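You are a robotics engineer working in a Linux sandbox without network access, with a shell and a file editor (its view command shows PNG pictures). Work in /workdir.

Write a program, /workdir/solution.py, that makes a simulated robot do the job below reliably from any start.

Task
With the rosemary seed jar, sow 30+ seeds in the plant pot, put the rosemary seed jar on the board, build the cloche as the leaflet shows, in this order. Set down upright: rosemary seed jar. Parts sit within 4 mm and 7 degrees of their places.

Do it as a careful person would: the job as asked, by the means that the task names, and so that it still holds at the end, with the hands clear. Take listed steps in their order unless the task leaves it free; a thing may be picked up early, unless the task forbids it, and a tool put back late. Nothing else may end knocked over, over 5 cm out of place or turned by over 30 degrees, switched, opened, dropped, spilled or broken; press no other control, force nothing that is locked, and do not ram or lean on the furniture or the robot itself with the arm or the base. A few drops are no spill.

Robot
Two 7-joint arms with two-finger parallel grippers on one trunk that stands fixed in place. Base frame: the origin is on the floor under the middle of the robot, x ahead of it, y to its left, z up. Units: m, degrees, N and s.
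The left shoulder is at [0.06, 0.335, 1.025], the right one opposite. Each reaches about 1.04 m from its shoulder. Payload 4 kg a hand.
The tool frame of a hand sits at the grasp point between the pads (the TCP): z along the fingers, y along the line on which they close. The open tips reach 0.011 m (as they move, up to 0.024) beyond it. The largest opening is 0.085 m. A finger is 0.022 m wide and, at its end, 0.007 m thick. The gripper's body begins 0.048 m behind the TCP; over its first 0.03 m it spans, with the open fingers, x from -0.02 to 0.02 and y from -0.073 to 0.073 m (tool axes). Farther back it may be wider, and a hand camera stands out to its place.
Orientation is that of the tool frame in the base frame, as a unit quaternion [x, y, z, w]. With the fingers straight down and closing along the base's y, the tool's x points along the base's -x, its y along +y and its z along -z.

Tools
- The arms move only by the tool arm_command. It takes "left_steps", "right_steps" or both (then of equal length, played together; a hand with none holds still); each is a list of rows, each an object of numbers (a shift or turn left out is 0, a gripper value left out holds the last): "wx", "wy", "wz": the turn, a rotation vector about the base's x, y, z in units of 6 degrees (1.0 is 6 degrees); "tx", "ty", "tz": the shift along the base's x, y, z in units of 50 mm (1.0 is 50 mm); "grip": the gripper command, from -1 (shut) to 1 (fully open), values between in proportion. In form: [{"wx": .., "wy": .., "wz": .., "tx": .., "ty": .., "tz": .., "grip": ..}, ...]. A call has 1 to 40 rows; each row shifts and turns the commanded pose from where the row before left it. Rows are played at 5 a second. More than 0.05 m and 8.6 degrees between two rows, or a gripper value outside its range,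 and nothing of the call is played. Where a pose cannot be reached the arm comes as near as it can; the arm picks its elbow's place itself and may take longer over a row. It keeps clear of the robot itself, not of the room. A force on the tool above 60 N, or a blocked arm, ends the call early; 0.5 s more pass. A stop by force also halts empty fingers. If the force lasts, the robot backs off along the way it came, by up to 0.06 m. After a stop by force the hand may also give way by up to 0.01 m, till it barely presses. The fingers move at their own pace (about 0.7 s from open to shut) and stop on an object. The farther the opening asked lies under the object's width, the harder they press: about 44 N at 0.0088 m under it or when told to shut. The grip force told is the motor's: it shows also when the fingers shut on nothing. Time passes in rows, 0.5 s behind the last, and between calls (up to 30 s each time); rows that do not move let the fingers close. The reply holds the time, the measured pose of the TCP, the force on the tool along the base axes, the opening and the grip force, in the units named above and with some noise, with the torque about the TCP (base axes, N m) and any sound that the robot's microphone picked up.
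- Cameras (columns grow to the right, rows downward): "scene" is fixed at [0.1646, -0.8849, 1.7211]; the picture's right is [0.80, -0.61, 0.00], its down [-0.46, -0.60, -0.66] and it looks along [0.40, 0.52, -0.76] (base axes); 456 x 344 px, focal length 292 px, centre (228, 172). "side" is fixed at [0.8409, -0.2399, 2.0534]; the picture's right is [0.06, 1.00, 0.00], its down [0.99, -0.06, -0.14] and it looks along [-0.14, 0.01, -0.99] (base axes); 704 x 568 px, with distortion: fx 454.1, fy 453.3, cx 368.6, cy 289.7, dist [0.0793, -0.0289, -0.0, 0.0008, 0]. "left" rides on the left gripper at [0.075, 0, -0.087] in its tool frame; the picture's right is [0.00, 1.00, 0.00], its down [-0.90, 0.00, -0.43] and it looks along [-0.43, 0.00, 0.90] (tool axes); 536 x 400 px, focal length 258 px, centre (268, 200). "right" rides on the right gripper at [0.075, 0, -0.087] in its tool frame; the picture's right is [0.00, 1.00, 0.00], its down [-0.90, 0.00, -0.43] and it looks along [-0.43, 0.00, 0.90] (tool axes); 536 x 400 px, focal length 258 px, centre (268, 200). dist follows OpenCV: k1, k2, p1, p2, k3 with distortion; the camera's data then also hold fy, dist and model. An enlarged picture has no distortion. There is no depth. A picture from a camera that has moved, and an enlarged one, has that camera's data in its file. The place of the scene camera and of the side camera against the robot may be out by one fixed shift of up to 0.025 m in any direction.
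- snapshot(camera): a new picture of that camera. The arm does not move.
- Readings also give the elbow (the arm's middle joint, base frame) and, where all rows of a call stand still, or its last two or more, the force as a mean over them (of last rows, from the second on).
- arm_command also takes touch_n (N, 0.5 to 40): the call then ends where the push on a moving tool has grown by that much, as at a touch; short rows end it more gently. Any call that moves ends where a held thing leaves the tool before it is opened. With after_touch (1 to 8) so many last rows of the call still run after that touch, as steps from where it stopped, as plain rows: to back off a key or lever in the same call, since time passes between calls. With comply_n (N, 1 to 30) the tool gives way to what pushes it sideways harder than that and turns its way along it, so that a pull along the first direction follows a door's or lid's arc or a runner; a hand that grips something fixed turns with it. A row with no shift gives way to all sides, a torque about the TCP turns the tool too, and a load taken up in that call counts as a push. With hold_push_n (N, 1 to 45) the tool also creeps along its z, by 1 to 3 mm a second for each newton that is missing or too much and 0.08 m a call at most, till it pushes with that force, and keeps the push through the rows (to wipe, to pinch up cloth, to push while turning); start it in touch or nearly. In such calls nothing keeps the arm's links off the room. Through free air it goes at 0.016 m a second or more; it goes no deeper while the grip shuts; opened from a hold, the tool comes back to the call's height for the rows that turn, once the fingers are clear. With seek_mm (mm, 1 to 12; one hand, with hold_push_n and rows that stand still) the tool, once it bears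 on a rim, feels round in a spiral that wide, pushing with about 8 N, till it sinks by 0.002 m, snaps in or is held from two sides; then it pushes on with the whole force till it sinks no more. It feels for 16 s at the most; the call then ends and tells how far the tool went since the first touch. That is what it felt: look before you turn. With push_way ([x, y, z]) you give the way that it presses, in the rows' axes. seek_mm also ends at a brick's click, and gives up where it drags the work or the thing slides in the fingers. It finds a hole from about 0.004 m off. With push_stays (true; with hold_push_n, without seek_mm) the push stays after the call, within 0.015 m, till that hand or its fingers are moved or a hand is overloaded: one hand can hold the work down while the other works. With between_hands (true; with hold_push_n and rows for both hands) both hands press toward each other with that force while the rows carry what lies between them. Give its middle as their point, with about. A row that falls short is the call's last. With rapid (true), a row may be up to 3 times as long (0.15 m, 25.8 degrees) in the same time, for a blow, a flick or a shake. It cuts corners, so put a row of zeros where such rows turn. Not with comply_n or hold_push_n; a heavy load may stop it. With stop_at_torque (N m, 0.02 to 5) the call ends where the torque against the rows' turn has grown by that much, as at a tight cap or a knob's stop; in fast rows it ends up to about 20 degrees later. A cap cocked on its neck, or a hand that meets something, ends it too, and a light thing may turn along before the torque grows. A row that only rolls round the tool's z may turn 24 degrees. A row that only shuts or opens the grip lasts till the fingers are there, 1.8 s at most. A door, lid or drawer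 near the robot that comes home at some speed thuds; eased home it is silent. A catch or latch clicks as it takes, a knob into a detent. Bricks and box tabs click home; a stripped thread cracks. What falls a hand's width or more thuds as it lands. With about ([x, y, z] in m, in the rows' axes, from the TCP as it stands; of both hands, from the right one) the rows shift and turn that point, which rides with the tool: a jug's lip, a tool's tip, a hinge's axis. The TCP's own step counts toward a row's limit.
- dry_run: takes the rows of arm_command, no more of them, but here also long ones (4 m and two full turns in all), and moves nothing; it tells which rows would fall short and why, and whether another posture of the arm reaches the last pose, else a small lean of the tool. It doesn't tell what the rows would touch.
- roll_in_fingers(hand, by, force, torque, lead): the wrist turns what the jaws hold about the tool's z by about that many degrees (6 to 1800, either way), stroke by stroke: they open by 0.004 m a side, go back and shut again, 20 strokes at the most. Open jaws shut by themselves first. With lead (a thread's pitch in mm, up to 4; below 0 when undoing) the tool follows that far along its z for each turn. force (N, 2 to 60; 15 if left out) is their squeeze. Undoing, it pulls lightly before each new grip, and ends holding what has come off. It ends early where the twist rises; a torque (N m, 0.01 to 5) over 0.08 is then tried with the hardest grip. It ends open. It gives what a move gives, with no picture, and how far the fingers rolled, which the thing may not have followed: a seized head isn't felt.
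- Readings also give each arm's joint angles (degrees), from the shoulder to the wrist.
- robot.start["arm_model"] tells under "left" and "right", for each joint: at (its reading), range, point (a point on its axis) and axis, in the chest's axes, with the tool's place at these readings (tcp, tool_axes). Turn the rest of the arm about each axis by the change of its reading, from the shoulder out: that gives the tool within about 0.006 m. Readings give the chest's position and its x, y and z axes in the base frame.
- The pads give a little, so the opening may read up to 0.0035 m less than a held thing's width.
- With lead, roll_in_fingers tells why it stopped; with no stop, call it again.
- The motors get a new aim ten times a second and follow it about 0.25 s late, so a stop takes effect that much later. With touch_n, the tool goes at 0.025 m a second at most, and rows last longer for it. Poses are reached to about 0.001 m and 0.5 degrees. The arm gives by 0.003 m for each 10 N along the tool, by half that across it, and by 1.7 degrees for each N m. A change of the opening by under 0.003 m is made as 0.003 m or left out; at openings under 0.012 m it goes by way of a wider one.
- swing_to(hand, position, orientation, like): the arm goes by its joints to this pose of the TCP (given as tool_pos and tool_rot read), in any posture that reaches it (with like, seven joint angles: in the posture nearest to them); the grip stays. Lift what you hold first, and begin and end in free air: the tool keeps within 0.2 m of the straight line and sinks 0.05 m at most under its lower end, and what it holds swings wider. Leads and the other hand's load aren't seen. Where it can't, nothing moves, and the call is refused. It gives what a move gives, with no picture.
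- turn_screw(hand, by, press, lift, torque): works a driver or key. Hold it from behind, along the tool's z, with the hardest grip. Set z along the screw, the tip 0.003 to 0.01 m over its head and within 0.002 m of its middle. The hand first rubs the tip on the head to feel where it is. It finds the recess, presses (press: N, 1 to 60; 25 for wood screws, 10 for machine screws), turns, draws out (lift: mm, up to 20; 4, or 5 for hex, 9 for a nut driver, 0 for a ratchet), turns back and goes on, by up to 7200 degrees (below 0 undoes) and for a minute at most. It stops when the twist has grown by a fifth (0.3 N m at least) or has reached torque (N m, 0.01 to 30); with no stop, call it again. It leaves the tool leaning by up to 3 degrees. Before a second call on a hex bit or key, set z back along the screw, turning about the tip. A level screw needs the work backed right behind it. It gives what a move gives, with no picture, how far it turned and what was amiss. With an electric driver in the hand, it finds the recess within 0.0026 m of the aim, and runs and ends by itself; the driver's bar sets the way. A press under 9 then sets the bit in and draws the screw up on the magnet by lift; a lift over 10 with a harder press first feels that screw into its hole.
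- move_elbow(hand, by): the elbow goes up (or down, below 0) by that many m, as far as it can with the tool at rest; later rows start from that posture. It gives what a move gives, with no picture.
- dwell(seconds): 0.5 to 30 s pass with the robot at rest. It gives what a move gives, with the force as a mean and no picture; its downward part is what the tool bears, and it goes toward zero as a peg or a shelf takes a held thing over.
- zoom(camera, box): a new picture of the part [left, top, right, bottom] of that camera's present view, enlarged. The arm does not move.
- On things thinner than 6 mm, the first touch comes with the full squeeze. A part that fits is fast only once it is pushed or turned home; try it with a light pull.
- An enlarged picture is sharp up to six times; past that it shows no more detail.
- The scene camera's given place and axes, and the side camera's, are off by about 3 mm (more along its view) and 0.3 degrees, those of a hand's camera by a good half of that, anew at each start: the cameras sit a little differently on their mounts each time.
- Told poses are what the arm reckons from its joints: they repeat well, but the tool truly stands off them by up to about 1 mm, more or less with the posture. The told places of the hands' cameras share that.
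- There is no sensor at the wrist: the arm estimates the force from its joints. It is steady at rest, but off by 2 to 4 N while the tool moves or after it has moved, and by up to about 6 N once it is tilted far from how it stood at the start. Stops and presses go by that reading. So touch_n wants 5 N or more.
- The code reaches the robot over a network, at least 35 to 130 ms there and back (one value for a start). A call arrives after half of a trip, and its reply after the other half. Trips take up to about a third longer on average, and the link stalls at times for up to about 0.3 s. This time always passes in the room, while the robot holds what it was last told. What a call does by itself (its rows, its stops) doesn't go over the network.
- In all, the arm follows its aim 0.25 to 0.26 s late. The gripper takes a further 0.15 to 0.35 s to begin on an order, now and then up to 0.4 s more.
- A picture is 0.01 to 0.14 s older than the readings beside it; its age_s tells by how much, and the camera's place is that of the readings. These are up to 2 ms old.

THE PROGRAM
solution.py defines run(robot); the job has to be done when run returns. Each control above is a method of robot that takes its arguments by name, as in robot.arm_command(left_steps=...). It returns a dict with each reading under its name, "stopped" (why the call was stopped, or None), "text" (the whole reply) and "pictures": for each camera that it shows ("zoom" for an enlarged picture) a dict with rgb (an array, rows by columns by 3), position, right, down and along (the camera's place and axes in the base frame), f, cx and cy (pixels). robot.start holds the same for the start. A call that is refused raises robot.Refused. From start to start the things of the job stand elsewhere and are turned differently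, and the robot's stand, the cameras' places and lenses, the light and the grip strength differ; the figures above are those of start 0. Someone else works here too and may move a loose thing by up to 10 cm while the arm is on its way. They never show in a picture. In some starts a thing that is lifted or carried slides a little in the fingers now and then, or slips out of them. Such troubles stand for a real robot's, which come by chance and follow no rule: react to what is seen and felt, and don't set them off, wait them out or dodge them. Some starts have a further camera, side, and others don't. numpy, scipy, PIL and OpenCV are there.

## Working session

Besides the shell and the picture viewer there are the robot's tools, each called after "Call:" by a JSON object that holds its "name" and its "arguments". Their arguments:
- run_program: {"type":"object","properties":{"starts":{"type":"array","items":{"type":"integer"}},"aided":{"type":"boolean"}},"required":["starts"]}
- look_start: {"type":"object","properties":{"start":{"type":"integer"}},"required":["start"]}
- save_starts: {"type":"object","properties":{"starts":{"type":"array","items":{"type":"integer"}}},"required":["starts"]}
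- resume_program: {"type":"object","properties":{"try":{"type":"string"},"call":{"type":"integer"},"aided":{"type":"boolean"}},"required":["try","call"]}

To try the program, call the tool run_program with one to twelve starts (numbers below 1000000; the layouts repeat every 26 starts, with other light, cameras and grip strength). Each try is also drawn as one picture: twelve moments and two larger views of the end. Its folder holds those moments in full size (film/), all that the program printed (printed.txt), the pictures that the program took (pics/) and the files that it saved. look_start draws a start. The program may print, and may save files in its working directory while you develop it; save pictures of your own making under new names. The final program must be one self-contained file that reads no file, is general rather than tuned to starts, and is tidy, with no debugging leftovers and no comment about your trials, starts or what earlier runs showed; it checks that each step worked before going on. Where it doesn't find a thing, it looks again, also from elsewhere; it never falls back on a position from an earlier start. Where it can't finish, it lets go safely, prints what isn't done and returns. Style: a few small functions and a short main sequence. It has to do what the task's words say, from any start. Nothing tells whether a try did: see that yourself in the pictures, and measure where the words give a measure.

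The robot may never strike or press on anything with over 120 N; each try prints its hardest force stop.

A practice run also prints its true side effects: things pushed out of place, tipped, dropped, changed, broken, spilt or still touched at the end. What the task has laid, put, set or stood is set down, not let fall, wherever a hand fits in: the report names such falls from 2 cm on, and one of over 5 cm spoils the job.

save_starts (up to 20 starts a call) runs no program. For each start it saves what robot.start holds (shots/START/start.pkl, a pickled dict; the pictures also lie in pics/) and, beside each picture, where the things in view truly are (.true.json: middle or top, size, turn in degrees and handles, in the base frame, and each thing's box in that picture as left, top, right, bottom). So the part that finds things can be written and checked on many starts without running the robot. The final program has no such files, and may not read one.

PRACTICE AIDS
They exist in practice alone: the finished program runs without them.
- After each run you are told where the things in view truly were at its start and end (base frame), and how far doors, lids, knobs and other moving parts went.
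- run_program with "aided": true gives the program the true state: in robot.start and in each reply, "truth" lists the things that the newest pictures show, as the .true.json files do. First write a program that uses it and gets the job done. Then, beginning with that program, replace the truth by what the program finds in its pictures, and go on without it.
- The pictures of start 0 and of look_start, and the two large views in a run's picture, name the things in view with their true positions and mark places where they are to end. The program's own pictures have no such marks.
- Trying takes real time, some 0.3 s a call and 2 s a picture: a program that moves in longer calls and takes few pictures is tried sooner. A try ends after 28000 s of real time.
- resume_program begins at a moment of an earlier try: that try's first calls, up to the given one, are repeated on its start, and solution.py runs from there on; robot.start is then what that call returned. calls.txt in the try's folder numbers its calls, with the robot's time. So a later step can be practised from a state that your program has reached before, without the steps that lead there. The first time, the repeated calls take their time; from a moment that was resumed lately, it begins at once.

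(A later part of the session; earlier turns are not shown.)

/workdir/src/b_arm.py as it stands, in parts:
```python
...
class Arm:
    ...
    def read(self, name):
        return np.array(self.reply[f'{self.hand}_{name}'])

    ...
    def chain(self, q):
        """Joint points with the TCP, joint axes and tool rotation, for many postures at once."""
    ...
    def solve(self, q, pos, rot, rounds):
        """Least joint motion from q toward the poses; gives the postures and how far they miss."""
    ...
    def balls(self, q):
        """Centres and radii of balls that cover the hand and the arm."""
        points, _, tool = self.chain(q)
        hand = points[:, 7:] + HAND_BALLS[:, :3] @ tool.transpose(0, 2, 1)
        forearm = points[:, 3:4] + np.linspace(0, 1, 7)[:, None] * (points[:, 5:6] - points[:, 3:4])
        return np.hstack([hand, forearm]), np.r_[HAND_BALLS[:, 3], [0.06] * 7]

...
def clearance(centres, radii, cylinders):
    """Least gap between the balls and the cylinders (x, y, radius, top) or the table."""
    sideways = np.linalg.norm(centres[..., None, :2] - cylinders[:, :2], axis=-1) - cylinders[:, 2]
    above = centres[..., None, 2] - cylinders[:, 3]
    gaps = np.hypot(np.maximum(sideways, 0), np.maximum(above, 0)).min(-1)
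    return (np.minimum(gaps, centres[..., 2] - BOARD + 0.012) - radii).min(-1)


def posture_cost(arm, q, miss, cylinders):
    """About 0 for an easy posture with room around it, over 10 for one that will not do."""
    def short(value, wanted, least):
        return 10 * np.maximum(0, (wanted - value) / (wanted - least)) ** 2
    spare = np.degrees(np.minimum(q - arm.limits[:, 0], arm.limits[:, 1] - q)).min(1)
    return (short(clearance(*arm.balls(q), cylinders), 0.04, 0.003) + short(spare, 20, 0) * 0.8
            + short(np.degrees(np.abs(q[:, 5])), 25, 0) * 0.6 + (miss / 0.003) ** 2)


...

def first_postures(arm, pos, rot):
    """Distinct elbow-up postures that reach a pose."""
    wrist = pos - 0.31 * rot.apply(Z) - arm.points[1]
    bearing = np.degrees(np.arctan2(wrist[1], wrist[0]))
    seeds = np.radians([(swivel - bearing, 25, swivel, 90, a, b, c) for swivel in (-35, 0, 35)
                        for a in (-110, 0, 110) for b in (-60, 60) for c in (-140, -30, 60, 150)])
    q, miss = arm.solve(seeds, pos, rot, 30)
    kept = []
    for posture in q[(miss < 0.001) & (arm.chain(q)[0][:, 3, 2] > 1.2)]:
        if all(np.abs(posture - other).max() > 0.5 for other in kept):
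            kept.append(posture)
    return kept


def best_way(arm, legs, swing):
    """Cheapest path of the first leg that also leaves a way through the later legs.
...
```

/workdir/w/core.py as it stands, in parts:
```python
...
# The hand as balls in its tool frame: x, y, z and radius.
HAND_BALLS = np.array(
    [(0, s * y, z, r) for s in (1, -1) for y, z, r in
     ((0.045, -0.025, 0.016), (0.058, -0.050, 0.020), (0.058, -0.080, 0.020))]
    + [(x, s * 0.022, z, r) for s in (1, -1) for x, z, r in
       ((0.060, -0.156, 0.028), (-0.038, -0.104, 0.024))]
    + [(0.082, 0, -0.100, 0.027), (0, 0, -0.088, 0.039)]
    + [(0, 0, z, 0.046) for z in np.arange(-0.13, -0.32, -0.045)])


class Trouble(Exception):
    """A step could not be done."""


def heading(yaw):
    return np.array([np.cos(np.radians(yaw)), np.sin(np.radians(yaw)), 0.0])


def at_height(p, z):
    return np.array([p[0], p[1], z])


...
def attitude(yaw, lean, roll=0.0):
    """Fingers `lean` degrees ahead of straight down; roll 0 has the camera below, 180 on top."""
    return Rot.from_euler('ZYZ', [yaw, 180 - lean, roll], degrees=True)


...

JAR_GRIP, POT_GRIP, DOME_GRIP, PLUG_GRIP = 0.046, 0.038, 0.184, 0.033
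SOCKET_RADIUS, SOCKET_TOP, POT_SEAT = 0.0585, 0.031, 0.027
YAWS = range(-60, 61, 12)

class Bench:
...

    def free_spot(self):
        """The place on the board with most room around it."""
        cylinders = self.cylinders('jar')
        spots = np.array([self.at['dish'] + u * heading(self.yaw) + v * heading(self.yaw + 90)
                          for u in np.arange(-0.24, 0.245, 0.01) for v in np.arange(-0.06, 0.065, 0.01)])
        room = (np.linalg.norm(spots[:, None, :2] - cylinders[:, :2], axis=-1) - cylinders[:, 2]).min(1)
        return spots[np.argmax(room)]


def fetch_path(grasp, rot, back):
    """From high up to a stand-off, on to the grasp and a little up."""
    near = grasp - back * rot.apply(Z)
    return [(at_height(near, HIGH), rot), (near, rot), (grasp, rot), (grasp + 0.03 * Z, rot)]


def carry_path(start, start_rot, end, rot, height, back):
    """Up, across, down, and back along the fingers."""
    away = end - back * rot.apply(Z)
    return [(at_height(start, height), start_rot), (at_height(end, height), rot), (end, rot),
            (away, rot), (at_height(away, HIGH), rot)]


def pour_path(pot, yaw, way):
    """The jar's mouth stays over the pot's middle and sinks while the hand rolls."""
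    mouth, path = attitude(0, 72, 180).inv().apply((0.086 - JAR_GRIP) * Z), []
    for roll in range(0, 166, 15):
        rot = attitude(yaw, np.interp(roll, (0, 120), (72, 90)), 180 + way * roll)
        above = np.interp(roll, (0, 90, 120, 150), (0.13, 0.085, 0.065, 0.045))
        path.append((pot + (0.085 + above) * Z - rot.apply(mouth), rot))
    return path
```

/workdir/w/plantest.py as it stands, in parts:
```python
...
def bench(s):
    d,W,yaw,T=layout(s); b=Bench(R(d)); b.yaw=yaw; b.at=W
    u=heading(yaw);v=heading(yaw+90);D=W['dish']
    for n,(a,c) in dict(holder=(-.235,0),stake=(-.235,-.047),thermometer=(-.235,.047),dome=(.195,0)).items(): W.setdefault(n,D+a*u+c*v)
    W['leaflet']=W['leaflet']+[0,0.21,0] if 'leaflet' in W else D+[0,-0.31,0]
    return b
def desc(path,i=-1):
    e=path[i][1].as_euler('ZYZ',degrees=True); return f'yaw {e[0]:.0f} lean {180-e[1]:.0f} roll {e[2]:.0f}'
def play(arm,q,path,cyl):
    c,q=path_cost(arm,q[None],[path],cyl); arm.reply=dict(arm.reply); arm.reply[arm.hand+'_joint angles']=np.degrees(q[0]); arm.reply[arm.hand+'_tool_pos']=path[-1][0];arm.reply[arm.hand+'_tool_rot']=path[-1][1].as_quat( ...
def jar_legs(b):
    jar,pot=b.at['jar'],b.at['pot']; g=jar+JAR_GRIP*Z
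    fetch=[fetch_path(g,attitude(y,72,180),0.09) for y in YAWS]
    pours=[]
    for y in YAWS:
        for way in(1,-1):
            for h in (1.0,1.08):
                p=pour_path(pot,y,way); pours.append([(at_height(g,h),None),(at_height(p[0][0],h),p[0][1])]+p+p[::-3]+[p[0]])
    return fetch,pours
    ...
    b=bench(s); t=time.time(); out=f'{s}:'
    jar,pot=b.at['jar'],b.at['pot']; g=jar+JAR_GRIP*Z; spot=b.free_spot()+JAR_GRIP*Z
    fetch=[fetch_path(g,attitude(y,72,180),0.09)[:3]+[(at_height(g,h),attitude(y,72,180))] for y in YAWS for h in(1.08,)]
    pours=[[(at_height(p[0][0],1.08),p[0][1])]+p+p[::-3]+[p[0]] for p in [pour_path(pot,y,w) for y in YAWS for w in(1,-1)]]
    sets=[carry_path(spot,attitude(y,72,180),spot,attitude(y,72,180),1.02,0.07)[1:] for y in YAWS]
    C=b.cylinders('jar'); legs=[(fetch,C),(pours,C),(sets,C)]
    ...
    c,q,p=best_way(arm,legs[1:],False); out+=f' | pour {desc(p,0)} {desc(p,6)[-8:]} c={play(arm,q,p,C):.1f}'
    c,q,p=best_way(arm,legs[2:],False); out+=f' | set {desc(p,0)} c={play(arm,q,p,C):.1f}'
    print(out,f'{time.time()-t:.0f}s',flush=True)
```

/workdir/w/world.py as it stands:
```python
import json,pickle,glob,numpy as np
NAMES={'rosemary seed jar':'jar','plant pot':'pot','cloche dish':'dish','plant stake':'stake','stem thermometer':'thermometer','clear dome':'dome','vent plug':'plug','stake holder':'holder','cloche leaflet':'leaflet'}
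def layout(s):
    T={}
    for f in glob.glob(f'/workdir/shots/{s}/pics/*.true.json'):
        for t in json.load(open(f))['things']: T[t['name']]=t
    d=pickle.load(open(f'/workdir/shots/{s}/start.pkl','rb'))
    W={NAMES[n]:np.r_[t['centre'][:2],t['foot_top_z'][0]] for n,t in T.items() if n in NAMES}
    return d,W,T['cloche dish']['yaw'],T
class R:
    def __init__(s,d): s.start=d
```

View /workdir/w/m.png

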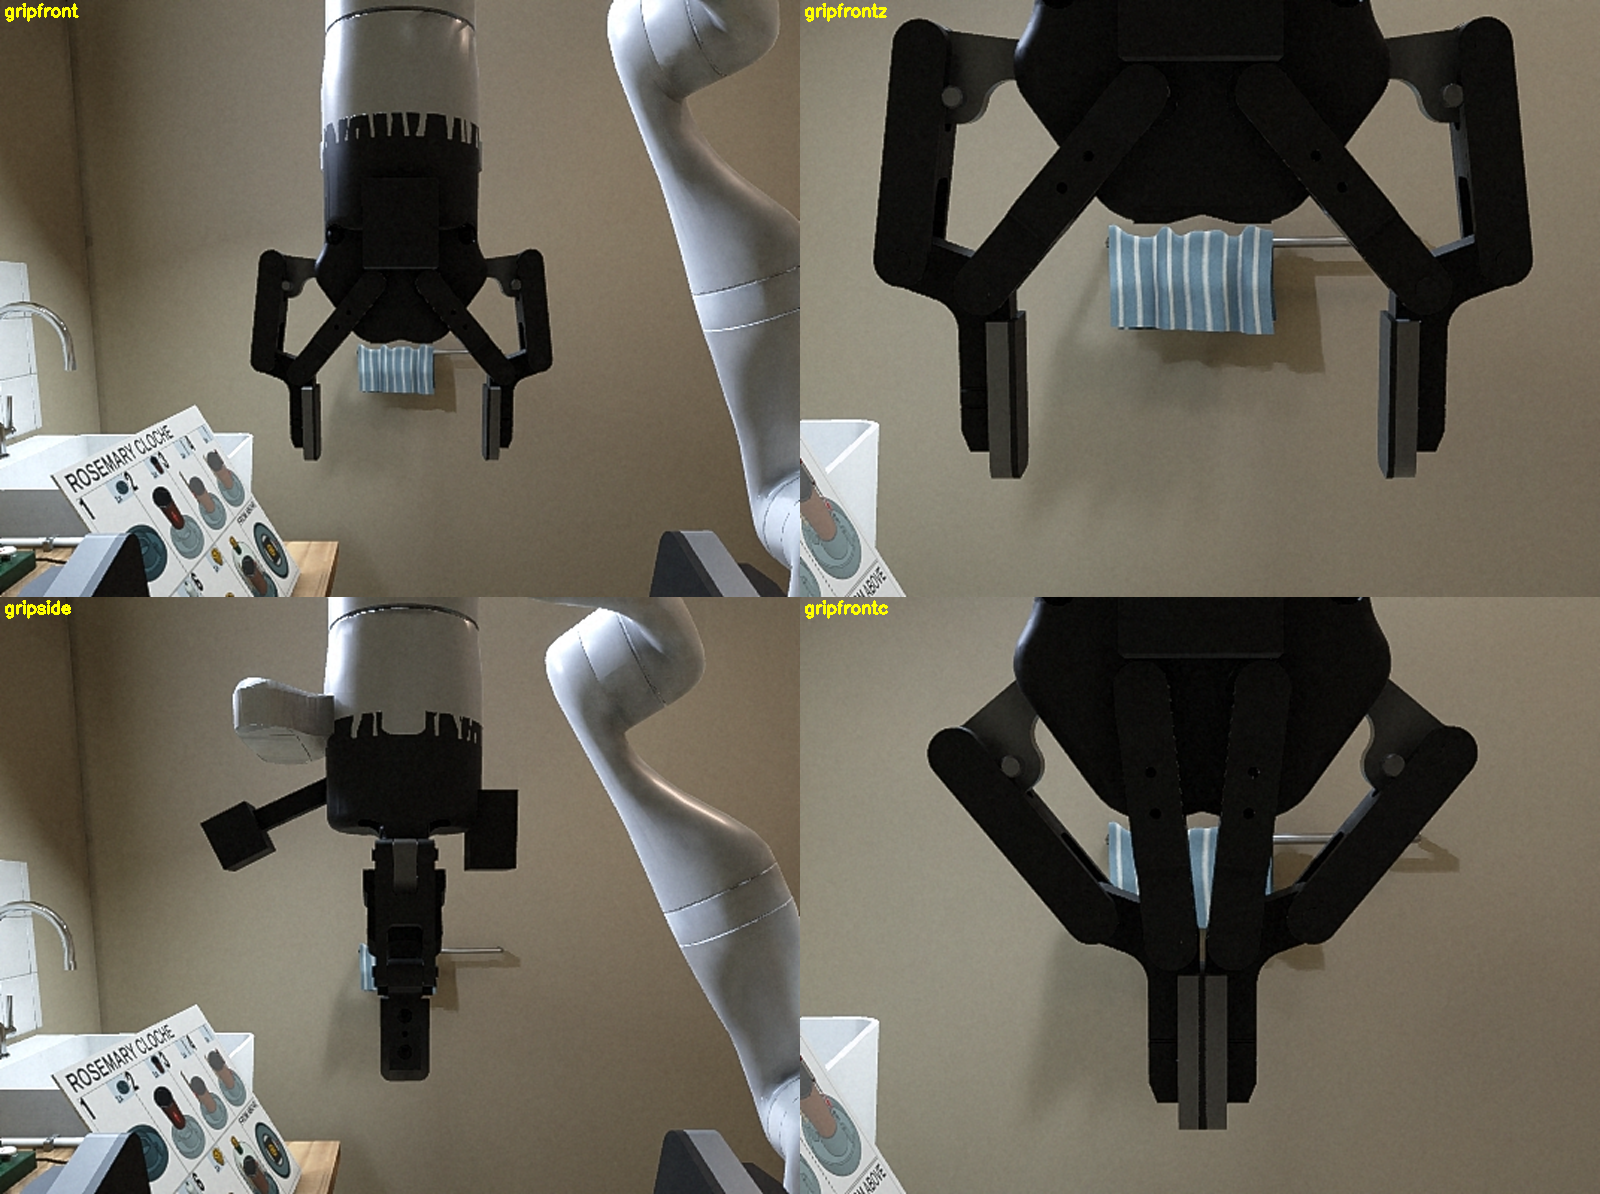

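```bash
cd /workdir && python - <<'E'
import re
s=open('src/a_base.py').read()
old=s[s.index("HAND_BALLS = np.array("):s.index("class Trouble")]
new='''HAND_BALLS = np.array(
    [(x, side * y, z, r) for side in (1, -1) for x, y, z, r in
     ((0, 0.045, -0.025, 0.016), (0, 0.058, -0.050, 0.020), (0, 0.058, -0.080, 0.020), (0.060, 0.022, -0.156, 0.028))]
    + [(0.082, 0, -0.100, 0.024), (-0.038, 0, -0.104, 0.025), (0, 0, -0.072, 0.025), (0, 0, -0.115, 0.040)]
    + [(0, 0, z, 0.046) for z in np.arange(-0.15, -0.32, -0.04)])


'''
open('src/a_base.py','w').write(s.replace(old,new))
s=open('src/b_arm.py').read()
old=s[s.index("def posture_cost"):s.index("def first_postures")]
new='''def posture_costs(arm, q, miss, cylinders):
    """Costs for lack of room, of joint travel, of wrist bend and of reach; 10 is too much."""
    def lack(value, wanted):
        return 10 * np.maximum(0, 1 - value / wanted) ** 3
    spare = np.degrees(np.minimum(q - arm.limits[:, 0], arm.limits[:, 1] - q)).min(1)
    return np.array([lack(clearance(*arm.balls(q), cylinders) - 0.003, 0.04), lack(spare, 30),
                     0.6 * lack(np.degrees(np.abs(q[:, 5])), 40), (miss / 0.003) ** 2])


def path_cost(arm, q, paths, cylinders):
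    """Plays equally long paths from the postures q; gives the cost of each and the last postures."""
    points, _, tool = arm.chain(q)
    pos, rot, costs = points[:, 7], Rot.from_matrix(tool), []
    for poses in zip(*paths):
        shift = np.array([p for p, _ in poses]) - pos
        twist = (Rot.concatenate([r for _, r in poses]) * rot.inv()).as_rotvec()
        count = int(1 + max(np.abs(shift).max() / 0.04, np.abs(twist).max() / 0.2))
        for _ in range(count):
            pos, rot = pos + shift / count, Rot.from_rotvec(twist / count) * rot
            q, miss = arm.solve(q, pos, rot, 3)
            costs.append(posture_costs(arm, q, miss, cylinders))
    return (np.max(costs, 0) + np.mean(costs, 0)).sum(0), q


'''
open('src/b_arm.py','w').write(s.replace(old,new))
s=open('src/d_paths.py').read()
s=s.replace("= 0.046, 0.038","= 0.048, 0.038").replace("YAWS = range","JAR_LEAN, POT_LEAN = 62, 70\nYAWS = range")
old=s[s.index("    mouth, path = att"):]
new='''    mouth, path = attitude(0, JAR_LEAN, 180).inv().apply((0.086 - JAR_GRIP) * Z), []
    for roll in np.linspace(0, 170, 12):
        rot = attitude(yaw, np.interp(roll, (0, 90, 170), (JAR_LEAN, 75, 97)), 180 + way * roll)
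        above = np.interp(roll, (0, 90, 125, 155), (0.13, 0.085, 0.06, 0.045))
        path.append((pot + (0.085 + above) * Z - rot.apply(mouth), rot))
    return path
'''
open('src/d_paths.py','w').write(s.replace(old,new))
E
cat src/a_base.py src/b_arm.py src/d_paths.py > w/core.py; cd w; sed -i 's/attitude(y,72,180)/attitude(y,JAR_LEAN,180)/g' plantest.py; python - <<'E'
from core import *
a=attitude(0,JAR_LEAN,180).inv().apply(Z)
for p,r in pour_path(np.array([0,0,0.803]),0,1):
    c=p+r.apply(HAND_BALLS[:,:3]); g=[clearance(c[i:i+1],HAND_BALLS[i:i+1,3],np.array([[0,0,.051,.888]])) for i in range(len(c))]
    print(p.round(3),r.apply(a).round(2),'tilt %.0f'%np.degrees(np.arccos(r.apply(a)[2])),'gap %.3f'%min(g),HAND_BALLS[np.argmin(g)])
E
python plantest.py 0 2 5 12 13 14 16 21 24 25
```

```text
[-0.    0.    0.98] [-0. -0.  1.] tilt 0 gap 0.088 [ 0.     0.045 -0.025  0.016]
[0.002 0.009 0.973] [-0.05 -0.24  0.97] tilt 14 gap 0.069 [ 0.     0.045 -0.025  0.016]
[0.005 0.017 0.969] [-0.13 -0.45  0.88] tilt 28 gap 0.054 [ 0.     0.045 -0.025  0.016]
[0.008 0.024 0.967] [-0.22 -0.64  0.74] tilt 42 gap 0.038 [ 0.     0.058 -0.05   0.02 ]
[0.012 0.03  0.966] [-0.31 -0.78  0.55] tilt 57 gap 0.026 [ 0.     0.058 -0.05   0.02 ]
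[0.015 0.033 0.967] [-0.39 -0.86  0.32] tilt 71 gap 0.020 [ 0.     0.058 -0.05   0.02 ]
[0.018 0.034 0.968] [-0.47 -0.88  0.07] tilt 86 gap 0.017 [ 0.     0.058 -0.05   0.02 ]
[0.019 0.032 0.967] [-0.51 -0.84 -0.19] tilt 101 gap 0.016 [ 0.     0.058 -0.05   0.02 ]
[0.02  0.028 0.966] [-0.52 -0.74 -0.44] tilt 116 gap 0.019 [ 0.     0.058 -0.05   0.02 ]
[0.018 0.022 0.966] [-0.49 -0.58 -0.65] tilt 131 gap 0.018 [ 0.082  0.    -0.1    0.024]
[0.016 0.014 0.964] [-0.43 -0.38 -0.82] tilt 145 gap 0.008 [ 0.082  0.    -0.1    0.024]
[0.014 0.006 0.968] [-0.36 -0.15 -0.92] tilt 157 gap 0.001 [ 0.082  0.    -0.1    0.024]
0: jar [20.1 14.6] right yaw 12 lean 62 roll 180 c=0.9 | pour yaw -12 lean 62 roll 180 oll -103 c=13.3 | set yaw 12 lean 62 roll 180 c=0.2 3s
2: jar [20.9 15.9] right yaw 12 lean 62 roll 180 c=0.1 | pour yaw 0 lean 62 roll 180 roll 103 c=13.4 | set yaw -12 lean 62 roll 180 c=2.3 3s
5: jar [30.  17.4] right yaw 12 lean 62 roll 180 c=3.8 | pour yaw -36 lean 62 roll 180 oll -103 c=13.4 | set yaw 12 lean 62 roll 180 c=0.2 3s
12: jar [20.8 29.9] left yaw -60 lean 62 roll 180 c=0.0 | pour yaw 12 lean 62 roll 180 roll 103 c=18.4 | set yaw -24 lean 62 roll 180 c=2.3 3s
13: jar [ 19.4 574.2] left yaw -36 lean 62 roll 180 c=0.4 | pour yaw 12 lean 62 roll 180 oll -103 c=17.4 | set yaw 36 lean 62 roll 180 c=0.8 3s
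14: jar [ 23.2 270.8] left yaw -24 lean 62 roll 180 c=0.4 | pour yaw -24 lean 62 roll 180 oll -103 c=14.6 | set yaw 24 lean 62 roll 180 c=8.1 3s
16: jar [24.  13.7] right yaw 12 lean 62 roll 180 c=0.0 | pour yaw -24 lean 62 roll 180 roll 103 c=13.3 | set yaw 12 lean 62 roll 180 c=0.3 3s
21: jar [20.9 65.2] left yaw -60 lean 62 roll 180 c=0.0 | pour yaw 0 lean 62 roll 180 oll -103 c=19.2 | set yaw -24 lean 62 roll 180 c=1.6 3s
24: jar [1160.3   14.3] right yaw 0 lean 62 roll 180 c=0.3 | pour yaw -24 lean 62 roll 180 oll -103 c=13.3 | set yaw 0 lean 62 roll 180 c=0.5 3s
25: jar [20.3 20.5] left yaw -36 lean 62 roll 180 c=0.3 | pour yaw 0 lean 62 roll 180 roll 103 c=17.7 | set yaw -12 lean 62 roll 180 c=2.1 3s
```

```bash
cd /workdir && python - <<'E'
s=open('src/d_paths.py').read()
s=s.replace("JAR_LEAN, POT_LEAN = 62, 70","JAR_LEAN, POT_LEAN = 70, 70")
s=s.replace("np.linspace(0, 170, 12)","np.linspace(0, 160, 11)").replace("(0, 90, 170), (JAR_LEAN, 75, 97)","(0, 90, 160), (JAR_LEAN, 76, 93)").replace("(0, 90, 125, 155), (0.13, 0.085, 0.06, 0.045)","(0, 90, 125, 150), (0.13, 0.09, 0.062, 0.052)")
old=s[s.index("    def free_spot"):s.index("def fetch_path")]
new='''    def free_spots(self):
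        """The places on the board with most room around them."""
        cylinders = self.cylinders('jar')
        spots = np.array([self.at['dish'] + u * heading(self.yaw) + v * heading(self.yaw + 90)
                          for u in np.arange(-0.24, 0.245, 0.015) for v in np.arange(-0.06, 0.065, 0.02)])
        room = (np.linalg.norm(spots[:, None, :2] - cylinders[:, :2], axis=-1) - cylinders[:, 2]).min(1)
        return spots[room > 0.75 * room.max()]


'''
open('src/d_paths.py','w').write(s.replace(old,new))
s=open('w/plantest.py').read()
s=s.replace("; spot=b.free_spot()+JAR_GRIP*Z","; spots=b.free_spots()+JAR_GRIP*Z").replace("1.02,0.07)[1:] for y in YAWS]","1.02,0.07)[1:] for y in YAWS[2:-2] for spot in spots]")
s=s.replace("out+=f' | set {desc(p,0)}","out+=f' | set {len(spots)} {np.round(p[1][0]-b.at[\"dish\"],3)[:2]} {desc(p,0)}")
open('w/plantest.py','w').write(s)
E
cat src/a_base.py src/b_arm.py src/d_paths.py > w/core.py; cd w; python - <<'E'
from core import *
a=attitude(0,JAR_LEAN,180).inv().apply(Z)
for p,r in pour_path(np.array([0,0,0.803]),0,1):
    c=p+r.apply(HAND_BALLS[:,:3]); g=[clearance(c[i:i+1],HAND_BALLS[i:i+1,3],np.array([[0,0,.051,.888]])) for i in range(len(c))]
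    print(p.round(3),r.apply(a).round(2),'tilt %.0f'%np.degrees(np.arccos(r.apply(a)[2])),'gap %.3f'%min(g),HAND_BALLS[np.argmin(g)])
E
python plantest.py | sed 's/lean 70 roll 180//g'
```

```text
[ 0.   -0.    0.98] [-0.  0.  1.] tilt nan gap 0.085 [ 0.     0.045 -0.025  0.016]
[0.001 0.01  0.974] [-0.03 -0.26  0.97] tilt 15 gap 0.067 [ 0.     0.045 -0.025  0.016]
[0.003 0.019 0.971] [-0.08 -0.5   0.86] tilt 30 gap 0.050 [ 0.     0.058 -0.05   0.02 ]
[0.006 0.027 0.97 ] [-0.15 -0.7   0.7 ] tilt 46 gap 0.035 [ 0.     0.058 -0.05   0.02 ]
[0.008 0.032 0.971] [-0.22 -0.84  0.49] tilt 61 gap 0.026 [ 0.     0.058 -0.05   0.02 ]
[0.011 0.035 0.973] [-0.29 -0.93  0.24] tilt 76 gap 0.023 [ 0.     0.058 -0.05   0.02 ]
[0.013 0.036 0.974] [-0.36 -0.93 -0.02] tilt 91 gap 0.022 [ 0.     0.058 -0.05   0.02 ]
[0.015 0.033 0.972] [-0.39 -0.87 -0.3 ] tilt 107 gap 0.022 [ 0.     0.058 -0.05   0.02 ]
[0.015 0.028 0.97 ] [-0.39 -0.74 -0.55] tilt 123 gap 0.027 [ 0.     0.058 -0.05   0.02 ]
[0.013 0.021 0.971] [-0.35 -0.55 -0.75] tilt 139 gap 0.021 [ 0.082  0.    -0.1    0.024]
[0.011 0.012 0.974] [-0.3  -0.32 -0.9 ] tilt 154 gap 0.011 [ 0.082  0.    -0.1    0.024]
0: jar [12.2  7. ] right yaw 0  c=0.9 | pour yaw -12  oll -100 c=5.8 | set 7 [-0.056  0.122] yaw -12  c=0.1 6s
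1: jar [11.5 18.7] left yaw -60  c=0.8 | pour yaw 12  roll 100 c=11.8 | set 7 [-0.063  0.149] yaw 24  c=0.2 5s
2: jar [14.9  8.9] right yaw 12  c=0.7 | pour yaw 0  oll -100 c=6.0 | set 7 [ 0.033 -0.148] yaw -24  c=2.1 5s
3: jar [12.1 22.3] left yaw -48  c=0.7 | pour yaw -60  oll -100 c=6.3 | set 7 [-0.057  0.151] yaw 24  c=13.5 5s
4: jar [12.4  8.8] right yaw 0  c=2.6 | pour yaw -24  oll -100 c=5.7 | set 7 [-0.06  0.12] yaw -12  c=0.2 5s
5: jar [15.9  9.5] right yaw 12  c=3.5 | pour yaw -36  oll -100 c=5.7 | set 7 [-0.058  0.121] yaw -12  c=0.1 5s
6: jar [11.9  7.3] right yaw 0  c=0.7 | pour yaw -36  roll 100 c=5.9 | set 7 [-0.06  0.12] yaw -12  c=0.5 5s
7: jar [7.7 7.3] right yaw 0  c=0.8 | pour yaw -24  roll 100 c=5.8 | set 7 [-0.062  0.119] yaw -12  c=0.4 5s
8: jar [11.7  6.7] right yaw 24  c=0.7 | pour yaw -24  roll 100 c=5.8 | set 7 [-0.056  0.122] yaw -12  c=0.2 5s
9: jar [12.6 11.9] right yaw 12  c=5.8 | pour yaw -12  oll -100 c=5.8 | set 7 [-0.06  0.12] yaw -12  c=0.2 5s
10: jar [8.1 6.9] right yaw 24  c=0.8 | pour yaw -12  oll -100 c=5.8 | set 7 [-0.06  0.12] yaw -12  c=0.2 5s
11: jar [8.  7.3] right yaw 0  c=0.7 | pour yaw -12  roll 100 c=5.8 | set 7 [-0.062  0.119] yaw -12  c=0.5 5s
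12: jar [11.5 22.3] left yaw -36  c=1.1 | pour yaw 0  roll 100 c=6.2 | set 7 [ 0.017 -0.15 ] yaw -24  c=4.0 5s
13: jar [ 8.5 22.7] left yaw -36  c=0.7 | pour yaw -48  oll -100 c=6.5 | set 7 [-0.065  0.148] yaw 24  c=1.2 5s
14: jar [12.4 39.8] left yaw -60  c=0.7 | pour yaw 0  roll 100 c=12.4 | set 7 [-0.055  0.152] yaw 24  c=0.5 5s
15: jar [9.4 7.6] right yaw 0  c=0.7 | pour yaw -36  roll 100 c=5.8 | set 7 [-0.06  0.12] yaw -12  c=0.9 5s
16: jar [11.4  6.8] right yaw 24  c=0.7 | pour yaw -24  oll -100 c=5.7 | set 7 [-0.051  0.124] yaw -12  c=0.2 5s
17: jar [11.9  8. ] right yaw 0  c=1.8 | pour yaw -36  oll -100 c=5.7 | set 7 [-0.058  0.121] yaw -12  c=0.3 5s
18: jar [ 8.8 31.2] left yaw -36  c=0.7 | pour yaw -60  oll -100 c=6.8 | set 7 [-0.06  0.15] yaw 24  c=3.4 5s
19: jar [13.2  7. ] right yaw 24  c=1.0 | pour yaw -24  oll -100 c=5.7 | set 7 [-0.056  0.122] yaw -12  c=0.2 5s
20: jar [11.5 24.8] left yaw -48  c=0.8 | pour yaw -48  oll -100 c=7.6 | set 7 [-0.07   0.145] yaw 24  c=2.9 5s
21: jar [15.6 35.6] left yaw -48  c=1.1 | pour yaw 0  roll 100 c=10.6 | set 7 [ 0.012 -0.151] yaw -24  c=3.7 5s
22: jar [7.6 8.5] left yaw -48  c=0.8 | pour yaw 12  roll 100 c=6.6 | set 7 [-0.065  0.148] yaw 24  c=0.2 5s
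23: jar [7.3 7.4] left yaw -48  c=0.7 | pour yaw -60  oll -100 c=5.8 | set 7 [-0.057  0.151] yaw 12  c=1.5 5s
24: jar [83.9  6.8] right yaw 0  c=0.7 | pour yaw -24  oll -100 c=5.8 | set 7 [-0.06  0.12] yaw -12  c=0.2 5s
25: jar [15.1 13.5] right yaw 12  c=5.3 | pour yaw 12  roll 100 c=6.1 | set 7 [ 0.033 -0.148] yaw -24  c=1.9 5s<stdin>:5: RuntimeWarning: invalid value encountered in arccos
```

```bash
cd /workdir/w; cat > brk.py <<'E'
from plantest import *
np.set_printoptions(linewidth=200,suppress=True)
def trace(arm,q,path,C):
    for pose in path:
        c,q=path_cost(arm,q[None],[[pose]],C); q=q[0]
        print('   ',pose[0].round(2),np.degrees(q).round(),posture_costs(arm,q[None],np.zeros(1),C).T[0].round(1),'elbow',arm.chain(q[None])[0][0,3].round(2),round(c[0],1))
    return q
for s in map(int,sys.argv[1:]):
    b=bench(s); arm=b.arms[0]
    jar,pot=b.at['jar'],b.at['pot']; g=jar+JAR_GRIP*Z; spots=b.free_spots()+JAR_GRIP*Z
    fetch=[fetch_path(g,attitude(y,JAR_LEAN,180),0.09)[:3]+[(at_height(g,h),attitude(y,JAR_LEAN,180))] for y in YAWS for h in(1.08,)]
    pours=[[(at_height(p[0][0],1.08),p[0][1])]+p+p[::-3]+[p[0]] for p in [pour_path(pot,y,w) for y in YAWS for w in(1,-1)]]
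    sets=[carry_path(spot,attitude(y,JAR_LEAN,180),spot,attitude(y,JAR_LEAN,180),1.02,0.07)[1:] for y in YAWS[2:-2] for spot in spots]
    C=b.cylinders('jar'); legs=[(fetch,C),(pours,C),(sets,C)]
    c,q,p=best_way(arm,legs,True); print(s,desc(p)); trace(arm,q,p,C); play(arm,q,p,C)
    for k in(1,2):
        c,q,p=best_way(arm,legs[k:],False); print(desc(p,0)); trace(arm,q,p,C); play(arm,q,p,C)
E
python brk.py 1 3 21
```

```text
1 yaw -60 lean 70 roll 180
    [0.65 0.36 1.16] [-65.  58. -83.  75.  -6.  55.  73.] [0. 0. 0. 0.] elbow [0.2  0.66 1.25] 0.0
    [0.65 0.36 0.88] [-65.  84. -72.  88.   4.  37.  93.] [0. 0. 0. 0.] elbow [0.22 0.71 1.07] 0.0
    [0.7  0.28 0.85] [-56.  88. -71.  86.   4.  29.  92.] [0.7 0.  0.1 0. ] elbow [0.29 0.68 1.05] 1.2
    [0.7  0.28 1.08] [-57.  64. -78.  82.  -5.  40.  76.] [0. 0. 0. 0.] elbow [0.26 0.65 1.22] 0.1
yaw 12 lean 70 roll 180
    [0.91 0.02 1.08] [  30.   61.  -11.   39. -100.  -48.   96.] [0. 0. 0. 0.] elbow [0.38 0.15 1.23] 7.3
    [0.91 0.02 0.98] [ 31.  65.  -5.  46. -92. -44.  80.] [0. 0. 0. 0.] elbow [0.39 0.14 1.2 ] 0.0
    [0.91 0.01 0.97] [ 32.  67.  -4.  44. -92. -44.  63.] [0. 0. 0. 0.] elbow [0.39 0.13 1.19] 0.0
    [0.92 0.01 0.97] [ 33.  69.  -4.  41. -92. -45.  47.] [0. 0. 0. 0.] elbow [0.39 0.12 1.17] 0.0
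    [ 0.92 -0.    0.97] [ 33.  71.  -3.  39. -92. -45.  31.] [0.1 0.  0.  0. ] elbow [0.39 0.12 1.16] 0.1
    [ 0.93 -0.01  0.97] [ 34.  72.  -3.  36. -91. -45.  15.] [0.7 0.  0.  0. ] elbow [0.4  0.11 1.15] 1.2
    [ 0.93 -0.01  0.97] [ 34.  73.  -2.  35. -91. -46.  -1.] [1.2 0.  0.  0. ] elbow [0.4  0.11 1.15] 2.4
    [ 0.93 -0.01  0.97] [ 35.  74.  -0.  35. -89. -45. -20.] [1.4 0.  0.  0. ] elbow [0.4  0.1  1.14] 2.9
    [ 0.93 -0.01  0.97] [ 36.  75.   3.  37. -84. -46. -44.] [1.4 0.  0.  0. ] elbow [0.39 0.1  1.13] 3.0
    [ 0.93 -0.    0.97] [ 36.  76.   7.  39. -79. -47. -68.] [0.7 0.  0.  0. ] elbow [0.39 0.09 1.13] 1.9
    [0.93 0.01 0.97] [ 37.  76.   9.  42. -74. -49. -91.] [1.8 0.  0.  0. ] elbow [0.39 0.09 1.12] 2.9
    [0.92 0.01 0.97] [  37.   77.   10.   45.  -68.  -52. -114.] [5. 0. 0. 0.] elbow [0.39 0.09 1.12] 9.1
    [0.92 0.01 0.97] [  37.   77.   10.   45.  -68.  -52. -114.] [5. 0. 0. 0.] elbow [0.39 0.09 1.12] 10.0
    [ 0.93 -0.01  0.97] [ 36.  75.   5.  37. -86. -45. -44.] [1.4 0.  0.  0. ] elbow [0.39 0.09 1.13] 3.2
    [ 0.93 -0.01  0.97] [ 34.  72.  -0.  36. -93. -45.  15.] [0.7 0.  0.  0. ] elbow [0.39 0.11 1.15] 4.3
    [0.91 0.01 0.97] [ 33.  67.  -2.  44. -93. -43.  63.] [0. 0. 0. 0.] elbow [0.39 0.12 1.19] 0.1
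    [0.91 0.02 0.98] [ 32.  65.  -3.  46. -94. -43.  80.] [0. 0. 0. 0.] elbow [0.39 0.13 1.2 ] 0.0
yaw 24 lean 70 roll 180
    [0.61 0.11 1.02] [ 51.  35.   0. 106. -91. -65.  42.] [0. 0. 0. 0.] elbow [0.22 0.15 1.37] 0.0
    [0.61 0.11 0.86] [ 52.  56.   2. 107. -82. -65.  18.] [0.2 0.  0.  0. ] elbow [0.28 0.06 1.26] 0.3
    [0.55 0.08 0.88] [ 58.  52.  -1. 110. -89. -70.  19.] [0. 0. 0. 0.] elbow [0.24 0.05 1.28] 0.0
    [0.55 0.08 1.16] [  56.   21.   -4.   97. -104.  -76.   64.] [0. 0. 0. 0.] elbow [0.15 0.21 1.42] 0.0
3 yaw -48 lean 70 roll 180
    [0.59 0.45 1.16] [-34.  28.  17.  88. 104. -91. -64.] [0. 0. 0. 0.] elbow [0.22 0.45 1.4 ] 0.0
    [0.59 0.45 0.88] [-36.  55.  13. 100.  96. -83. -25.] [0. 0. 0. 0.] elbow [0.33 0.54 1.26] 0.0
    [0.65 0.39 0.85] [-29.  59.  10.  99.  88. -76. -25.] [0.7 0.  0.  0. ] elbow [0.37 0.51 1.24] 1.0
    [0.65 0.39 1.08] [-27.  34.  13.  94.  98. -79. -55.] [0. 0. 0. 0.] elbow [0.27 0.44 1.37] 0.0
yaw -60 lean 70 roll 180
    [ 0.88 -0.1   1.08] [  18.   65.   12.   28.  103.  -50. -104.] [0. 0. 0. 0.] elbow [0.43 0.22 1.2 ] 0.1
    [ 0.88 -0.1   0.98] [ 17.  69.   6.  37.  97. -45. -87.] [0. 0. 0. 0.] elbow [0.44 0.22 1.17] 0.0
    [ 0.89 -0.1   0.97] [ 16.  71.   5.  34.  97. -45. -71.] [0. 0. 0. 0.] elbow [0.45 0.23 1.16] 0.0
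    [ 0.89 -0.1   0.97] [ 15.  74.   5.  31.  97. -46. -56.] [0. 0. 0. 0.] elbow [0.45 0.23 1.14] 0.0
    [ 0.9  -0.09  0.97] [ 14.  76.   4.  27.  97. -46. -41.] [0.1 0.1 0.  0. ] elbow [0.46 0.23 1.13] 0.2
    [ 0.91 -0.09  0.97] [ 14.  78.   4.  23.  97. -47. -26.] [0.7 0.2 0.  0. ] elbow [0.46 0.24 1.12] 1.6
    [ 0.91 -0.09  0.97] [ 14.  79.   4.  21.  97. -47. -10.] [1.2 0.5 0.  0. ] elbow [0.46 0.24 1.11] 3.3
    [ 0.91 -0.1   0.97] [ 13.  80.   2.  21.  95. -46.   9.] [1.4 0.5 0.  0. ] elbow [0.46 0.24 1.1 ] 3.8
    [ 0.91 -0.1   0.97] [ 13.  80.  -3.  24.  91. -46.  33.] [1.4 0.2 0.  0. ] elbow [0.47 0.24 1.1 ] 3.5
    [ 0.91 -0.1   0.97] [ 12.  81.  -7.  27.  86. -46.  59.] [0.7 0.  0.  0. ] elbow [0.47 0.25 1.09] 2.1
    [ 0.9  -0.1   0.97] [ 11.  81. -11.  31.  81. -47.  83.] [1.7 0.  0.  0. ] elbow [0.47 0.26 1.09] 2.9
    [ 0.89 -0.11  0.97] [ 10.  82. -14.  34.  77. -48. 107.] [5. 0. 0. 0.] elbow [0.47 0.26 1.09] 9.1
    [ 0.89 -0.11  0.97] [ 10.  82. -14.  34.  77. -48. 107.] [5. 0. 0. 0.] elbow [0.47 0.26 1.09] 10.0
    [ 0.91 -0.1   0.97] [ 12.  80.  -4.  24.  92. -45.  33.] [1.4 0.2 0.  0. ] elbow [0.47 0.25 1.1 ] 4.1
    [ 0.91 -0.09  0.97] [ 14.  78.   3.  23.  99. -46. -26.] [0.7 0.2 0.  0. ] elbow [0.46 0.24 1.12] 4.7
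    [ 0.89 -0.1   0.97] [ 15.  71.   4.  34.  98. -45. -71.] [0. 0. 0. 0.] elbow [0.45 0.23 1.16] 0.2
    [ 0.88 -0.1   0.98] [ 16.  69.   5.  37.  98. -44. -87.] [0. 0. 0. 0.] elbow [0.44 0.22 1.17] 0.0
yaw 24 lean 70 roll 180
    [0.56 0.18 1.02] [ 90.  39.  59. 123. -94. -30.  33.] [0.  0.2 0.1 0. ] elbow [0.07 0.06 1.35] 13.9
    [0.56 0.18 0.86] [ 81.  64.  46. 125. -74. -30. -11.] [0.3 0.3 0.1 0. ] elbow [ 0.12 -0.04  1.21] 1.6
    [0.5  0.15 0.88] [ 93.  60.  48. 128. -91. -30.   3.] [0.  0.8 0.1 0. ] elbow [ 0.05 -0.04  1.23] 1.7
    [0.5  0.15 1.16] [ 107.   15.   59.  114. -111.  -59.   65.] [0. 0. 0. 0.] elbow [0.03 0.22 1.43] 1.3
21 yaw -48 lean 70 roll 180
    [0.59 0.47 1.16] [-84.  55. -83.  83. -11.  53.  76.] [0. 0. 0. 0.] elbow [0.09 0.67 1.27] 0.0
    [0.59 0.47 0.88] [-82.  82. -70.  96.   0.  34.  97.] [0. 0. 0. 0.] elbow [0.11 0.74 1.09] 0.0
    [0.65 0.4  0.85] [-72.  86. -69.  95.   0.  25.  97.] [0.7 0.  0.3 0. ] elbow [0.18 0.73 1.06] 1.6
    [0.65 0.4  1.08] [-74.  61. -79.  90.  -9.  37.  80.] [0. 0. 0. 0.] elbow [0.15 0.68 1.23] 0.4
yaw 0 lean 70 roll 180
    [ 0.88 -0.08  1.08] [ 27.  63. -36.  41. -78. -50.  97.] [0. 0. 0. 0.] elbow [0.39 0.17 1.22] 5.7
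    [ 0.88 -0.08  0.98] [ 27.  68. -31.  48. -69. -48.  81.] [0. 0. 0. 0.] elbow [0.41 0.16 1.19] 0.0
    [ 0.88 -0.09  0.97] [ 28.  70. -32.  46. -67. -49.  65.] [0. 0. 0. 0.] elbow [0.41 0.15 1.17] 0.0
    [ 0.89 -0.09  0.97] [ 29.  71. -34.  44. -64. -50.  48.] [0. 0. 0. 0.] elbow [0.41 0.15 1.16] 0.0
    [ 0.89 -0.1   0.97] [ 29.  73. -35.  42. -62. -50.  33.] [0.1 0.  0.  0. ] elbow [0.41 0.14 1.15] 0.1
    [ 0.89 -0.11  0.97] [ 29.  74. -37.  40. -60. -51.  17.] [0.7 0.  0.  0. ] elbow [0.42 0.14 1.14] 1.2
    [ 0.89 -0.11  0.97] [ 30.  75. -38.  39. -57. -51.   1.] [1.2 0.  0.  0. ] elbow [0.42 0.14 1.13] 2.4
    [ 0.9  -0.11  0.97] [ 29.  76. -39.  39. -53. -52. -18.] [1.4 0.  0.  0. ] elbow [0.42 0.14 1.13] 2.9
    [ 0.9  -0.11  0.97] [ 29.  78. -39.  40. -46. -54. -40.] [1.4 0.  0.  0. ] elbow [0.42 0.14 1.12] 3.0
    [ 0.9  -0.1   0.97] [ 28.  79. -40.  42. -38. -57. -61.] [0.7 0.  0.  0. ] elbow [0.43 0.14 1.11] 1.9
    [ 0.9  -0.1   0.97] [ 27.  81. -42.  45. -31. -60. -81.] [1.8 0.  0.  0. ] elbow [0.43 0.15 1.1 ] 2.9
    [ 0.89 -0.09  0.97] [  25.   82.  -44.   47.  -23.  -64. -100.] [5. 0. 0. 0.] elbow [0.44 0.16 1.09] 9.1
    [ 0.89 -0.09  0.97] [  25.   82.  -44.   47.  -23.  -64. -100.] [5. 0. 0. 0.] elbow [0.44 0.16 1.09] 10.0
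    [ 0.9  -0.11  0.97] [ 29.  78. -38.  40. -47. -54. -40.] [1.4 0.  0.  0. ] elbow [0.42 0.14 1.12] 3.8
    [ 0.89 -0.11  0.97] [ 30.  74. -34.  40. -62. -50.  16.] [0.7 0.  0.  0. ] elbow [0.41 0.13 1.15] 4.4
    [ 0.88 -0.09  0.97] [ 29.  69. -29.  46. -69. -48.  64.] [0. 0. 0. 0.] elbow [0.41 0.15 1.18] 0.1
    [ 0.88 -0.08  0.98] [ 28.  67. -28.  48. -71. -47.  81.] [0. 0. 0. 0.] elbow [0.4  0.15 1.19] 0.0
yaw -24 lean 70 roll 180
    [ 0.63 -0.11  1.02] [ 24.  41. -35. 104. -45. -49.  47.] [0. 0. 0. 0.] elbow [0.31 0.23 1.35] 0.0
    [ 0.63 -0.11  0.86] [ 26.  62. -31. 106. -27. -66.  34.] [3.3 0.  0.  0. ] elbow [0.39 0.17 1.23] 4.6
    [ 0.57 -0.09  0.88] [ 27.  57. -34. 118. -30. -74.  31.] [0. 0. 0. 0.] elbow [0.38 0.18 1.26] 0.9
    [ 0.57 -0.09  1.16] [ 21.  20. -39. 105. -70. -39.  67.] [0. 0. 0. 0.] elbow [0.2  0.29 1.42] 0.0
```

```bash
cd /workdir/w; python - <<'E'
from core import *
from world import *
np.set_printoptions(linewidth=200,suppress=True,precision=4)
for s in range(26):
    d,W,yaw,T=layout(s); o=''
    for h in('left','right'):
        c=d['pictures'][h]; R_=Rot.from_quat(d[h+'_tool_rot']).inv()
        o+=f"{R_.apply(np.array(c['position'])-d[h+'_tool_pos'])} {R_.apply(c['along'])} f{c['f']:.0f} {c['cx']},{c['cy']} {c['rgb'].shape[:2]} w{d[h+'_width']} | "
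    print(s,o,[k for k in c if k not in('rgb','position','right','down','along','f','cx','cy')])
E
```

```text
0 [ 0.0755  0.0013 -0.0874] [-0.4294  0.0003  0.9031] f258 268.0,200.0 (400, 536) w0.0851 | [ 0.0759 -0.0008 -0.0869] [-0.4307  0.0006  0.9025] f258 268.0,200.0 (400, 536) w0.0851 |  ['age_s']
1 [ 0.0741  0.0007 -0.0878] [-0.4297 -0.0005  0.903 ] f258 268.0,200.0 (400, 536) w0.0851 | [ 0.0759 -0.0001 -0.0869] [-0.4292 -0.0006  0.9032] f258 268.0,200.0 (400, 536) w0.0851 |  ['age_s']
2 [ 0.0758 -0.0012 -0.0875] [-0.4305  0.0005  0.9026] f258 268.0,200.0 (400, 536) w0.0851 | [ 0.0744  0.0003 -0.0868] [-0.43    0.0012  0.9028] f258 268.0,200.0 (400, 536) w0.0851 |  ['age_s']
3 [ 0.0739 -0.001  -0.0875] [-0.4289  0.0007  0.9034] f258 268.0,200.0 (400, 536) w0.0853 | [ 0.0751  0.0011 -0.0872] [-0.4293 -0.0004  0.9033] f258 268.0,200.0 (400, 536) w0.0853 |  ['age_s']
4 [ 0.0764 -0.0011 -0.0876] [-0.4302 -0.0008  0.9028] f258 268.0,200.0 (400, 536) w0.085 | [ 0.0737 -0.0003 -0.0867] [-0.4299  0.0008  0.9029] f258 268.0,200.0 (400, 536) w0.085 |  ['age_s']
5 [ 0.0753  0.0015 -0.0871] [-0.4312  0.0008  0.9023] f258 268.0,200.0 (400, 536) w0.0851 | [ 0.0759 -0.0008 -0.0867] [-0.4312  0.      0.9022] f258 268.0,200.0 (400, 536) w0.0851 |  ['age_s']
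6 [ 0.0741 -0.0016 -0.0877] [-0.4302 -0.0003  0.9027] f258 268.0,200.0 (400, 536) w0.0851 | [ 0.075   0.0009 -0.0867] [-0.4296 -0.0006  0.9031] f258 268.0,200.0 (400, 536) w0.0851 |  ['age_s']
7 [ 0.0769 -0.0006 -0.0876] [-0.4312 -0.0002  0.9023] f258 268.0,200.0 (400, 536) w0.0852 | [ 0.0737 -0.0003 -0.0864] [-0.4312  0.0007  0.9022] f258 268.0,200.0 (400, 536) w0.0852 |  ['age_s']
8 [ 0.0742  0.0008 -0.0877] [-0.4292  0.0016  0.9032] f258 268.0,200.0 (400, 536) w0.0851 | [ 0.0759 -0.0003 -0.0865] [-0.4304  0.0013  0.9026] f258 268.0,200.0 (400, 536) w0.0851 |  ['age_s']
9 [ 0.0746  0.0019 -0.0876] [-0.4287 -0.0012  0.9034] f258 268.0,200.0 (400, 536) w0.0853 | [ 0.0762 -0.0005 -0.0864] [-0.4285 -0.0006  0.9036] f258 268.0,200.0 (400, 536) w0.0853 |  ['age_s']
10 [ 0.0746 -0.0016 -0.0877] [-0.43   -0.002   0.9028] f258 268.0,200.0 (400, 536) w0.0853 | [ 0.0746  0.0011 -0.0863] [-0.4295 -0.0021  0.903 ] f258 268.0,200.0 (400, 536) w0.0853 |  ['age_s']
11 [ 0.0736 -0.0008 -0.0876] [-0.4293 -0.0005  0.9031] f258 268.0,200.0 (400, 536) w0.0852 | [ 0.0754  0.0013 -0.0869] [-0.4306  0.      0.9025] f258 268.0,200.0 (400, 536) w0.0852 |  ['age_s']
12 [ 0.0758 -0.0012 -0.0875] [-0.429   0.0001  0.9034] f258 268.0,200.0 (400, 536) w0.0853 | [ 0.0739  0.0002 -0.0868] [-0.429  -0.0005  0.9033] f258 268.0,200.0 (400, 536) w0.0853 |  ['age_s']
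13 [ 0.0747 -0.0013 -0.0876] [-0.4301 -0.001   0.9028] f258 268.0,200.0 (400, 536) w0.0852 | [ 0.0748  0.001  -0.087 ] [-0.4299 -0.0005  0.9029] f258 268.0,200.0 (400, 536) w0.0852 |  ['age_s']
14 [ 0.075  -0.0015 -0.0875] [-0.43   -0.0006  0.9029] f258 268.0,200.0 (400, 536) w0.0851 | [ 0.0742  0.0007 -0.0865] [-0.4305 -0.0003  0.9026] f258 268.0,200.0 (400, 536) w0.0851 |  ['age_s']
15 [ 0.0764  0.0002 -0.0876] [-0.4301 -0.0002  0.9028] f258 268.0,200.0 (400, 536) w0.0852 | [ 0.0745 -0.001  -0.0868] [-0.4313 -0.0002  0.9022] f258 268.0,200.0 (400, 536) w0.0852 |  ['age_s']
16 [ 0.075   0.0013 -0.0876] [-0.4302  0.0008  0.9028] f258 268.0,200.0 (400, 536) w0.0851 | [ 0.076  -0.0007 -0.0867] [-0.4302  0.0014  0.9028] f258 268.0,200.0 (400, 536) w0.0851 |  ['age_s']
17 [ 0.0756  0.0019 -0.0877] [-0.4289 -0.0011  0.9034] f258 268.0,200.0 (400, 536) w0.0851 | [ 0.0757 -0.0013 -0.0868] [-0.4298 -0.0009  0.903 ] f258 268.0,200.0 (400, 536) w0.0851 |  ['age_s']
18 [ 0.0736  0.0004 -0.0873] [-0.4292  0.0006  0.9032] f258 268.0,200.0 (400, 536) w0.0851 | [ 0.0759  0.0006 -0.0869] [-0.4298  0.001   0.9029] f258 268.0,200.0 (400, 536) w0.0851 |  ['age_s']
19 [ 0.0756 -0.0015 -0.0875] [-0.4306  0.0017  0.9025] f258 268.0,200.0 (400, 536) w0.0851 | [ 0.074   0.0002 -0.0867] [-0.4297  0.0015  0.903 ] f258 268.0,200.0 (400, 536) w0.0851 |  ['age_s']
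20 [ 0.0753 -0.0014 -0.0873] [-0.4299 -0.0014  0.9029] f258 268.0,200.0 (400, 536) w0.0852 | [ 0.0746  0.0006 -0.0867] [-0.43   -0.0004  0.9028] f258 268.0,200.0 (400, 536) w0.0852 |  ['age_s']
21 [ 0.074  -0.0007 -0.0874] [-0.4306  0.0018  0.9026] f258 268.0,200.0 (400, 536) w0.0852 | [ 0.0753  0.0007 -0.0868] [-0.4312  0.0012  0.9023] f258 268.0,200.0 (400, 536) w0.0852 |  ['age_s']
22 [ 0.0761 -0.0003 -0.0878] [-0.43   -0.0011  0.9028] f258 268.0,200.0 (400, 536) w0.0851 | [ 0.074  -0.0005 -0.0867] [-0.43   -0.0011  0.9028] f258 268.0,200.0 (400, 536) w0.0851 |  ['age_s']
23 [ 0.0755 -0.0009 -0.0876] [-0.4308 -0.0008  0.9024] f258 268.0,200.0 (400, 536) w0.0852 | [ 0.0741  0.0004 -0.0868] [-0.4309 -0.0011  0.9024] f258 268.0,200.0 (400, 536) w0.0852 |  ['age_s']
24 [ 0.0764 -0.0005 -0.0879] [-0.4297 -0.0012  0.9029] f258 268.0,200.0 (400, 536) w0.0853 | [ 0.0742 -0.0009 -0.0866] [-0.4301 -0.      0.9028] f258 268.0,200.0 (400, 536) w0.0853 |  ['age_s']
25 [ 0.0745  0.0015 -0.0877] [-0.4287 -0.0013  0.9034] f258 268.0,200.0 (400, 536) w0.0852 | [ 0.0764 -0.0003 -0.0866] [-0.4298 -0.0009  0.9029] f258 268.0,200.0 (400, 536) w0.0852 |  ['age_s']
```

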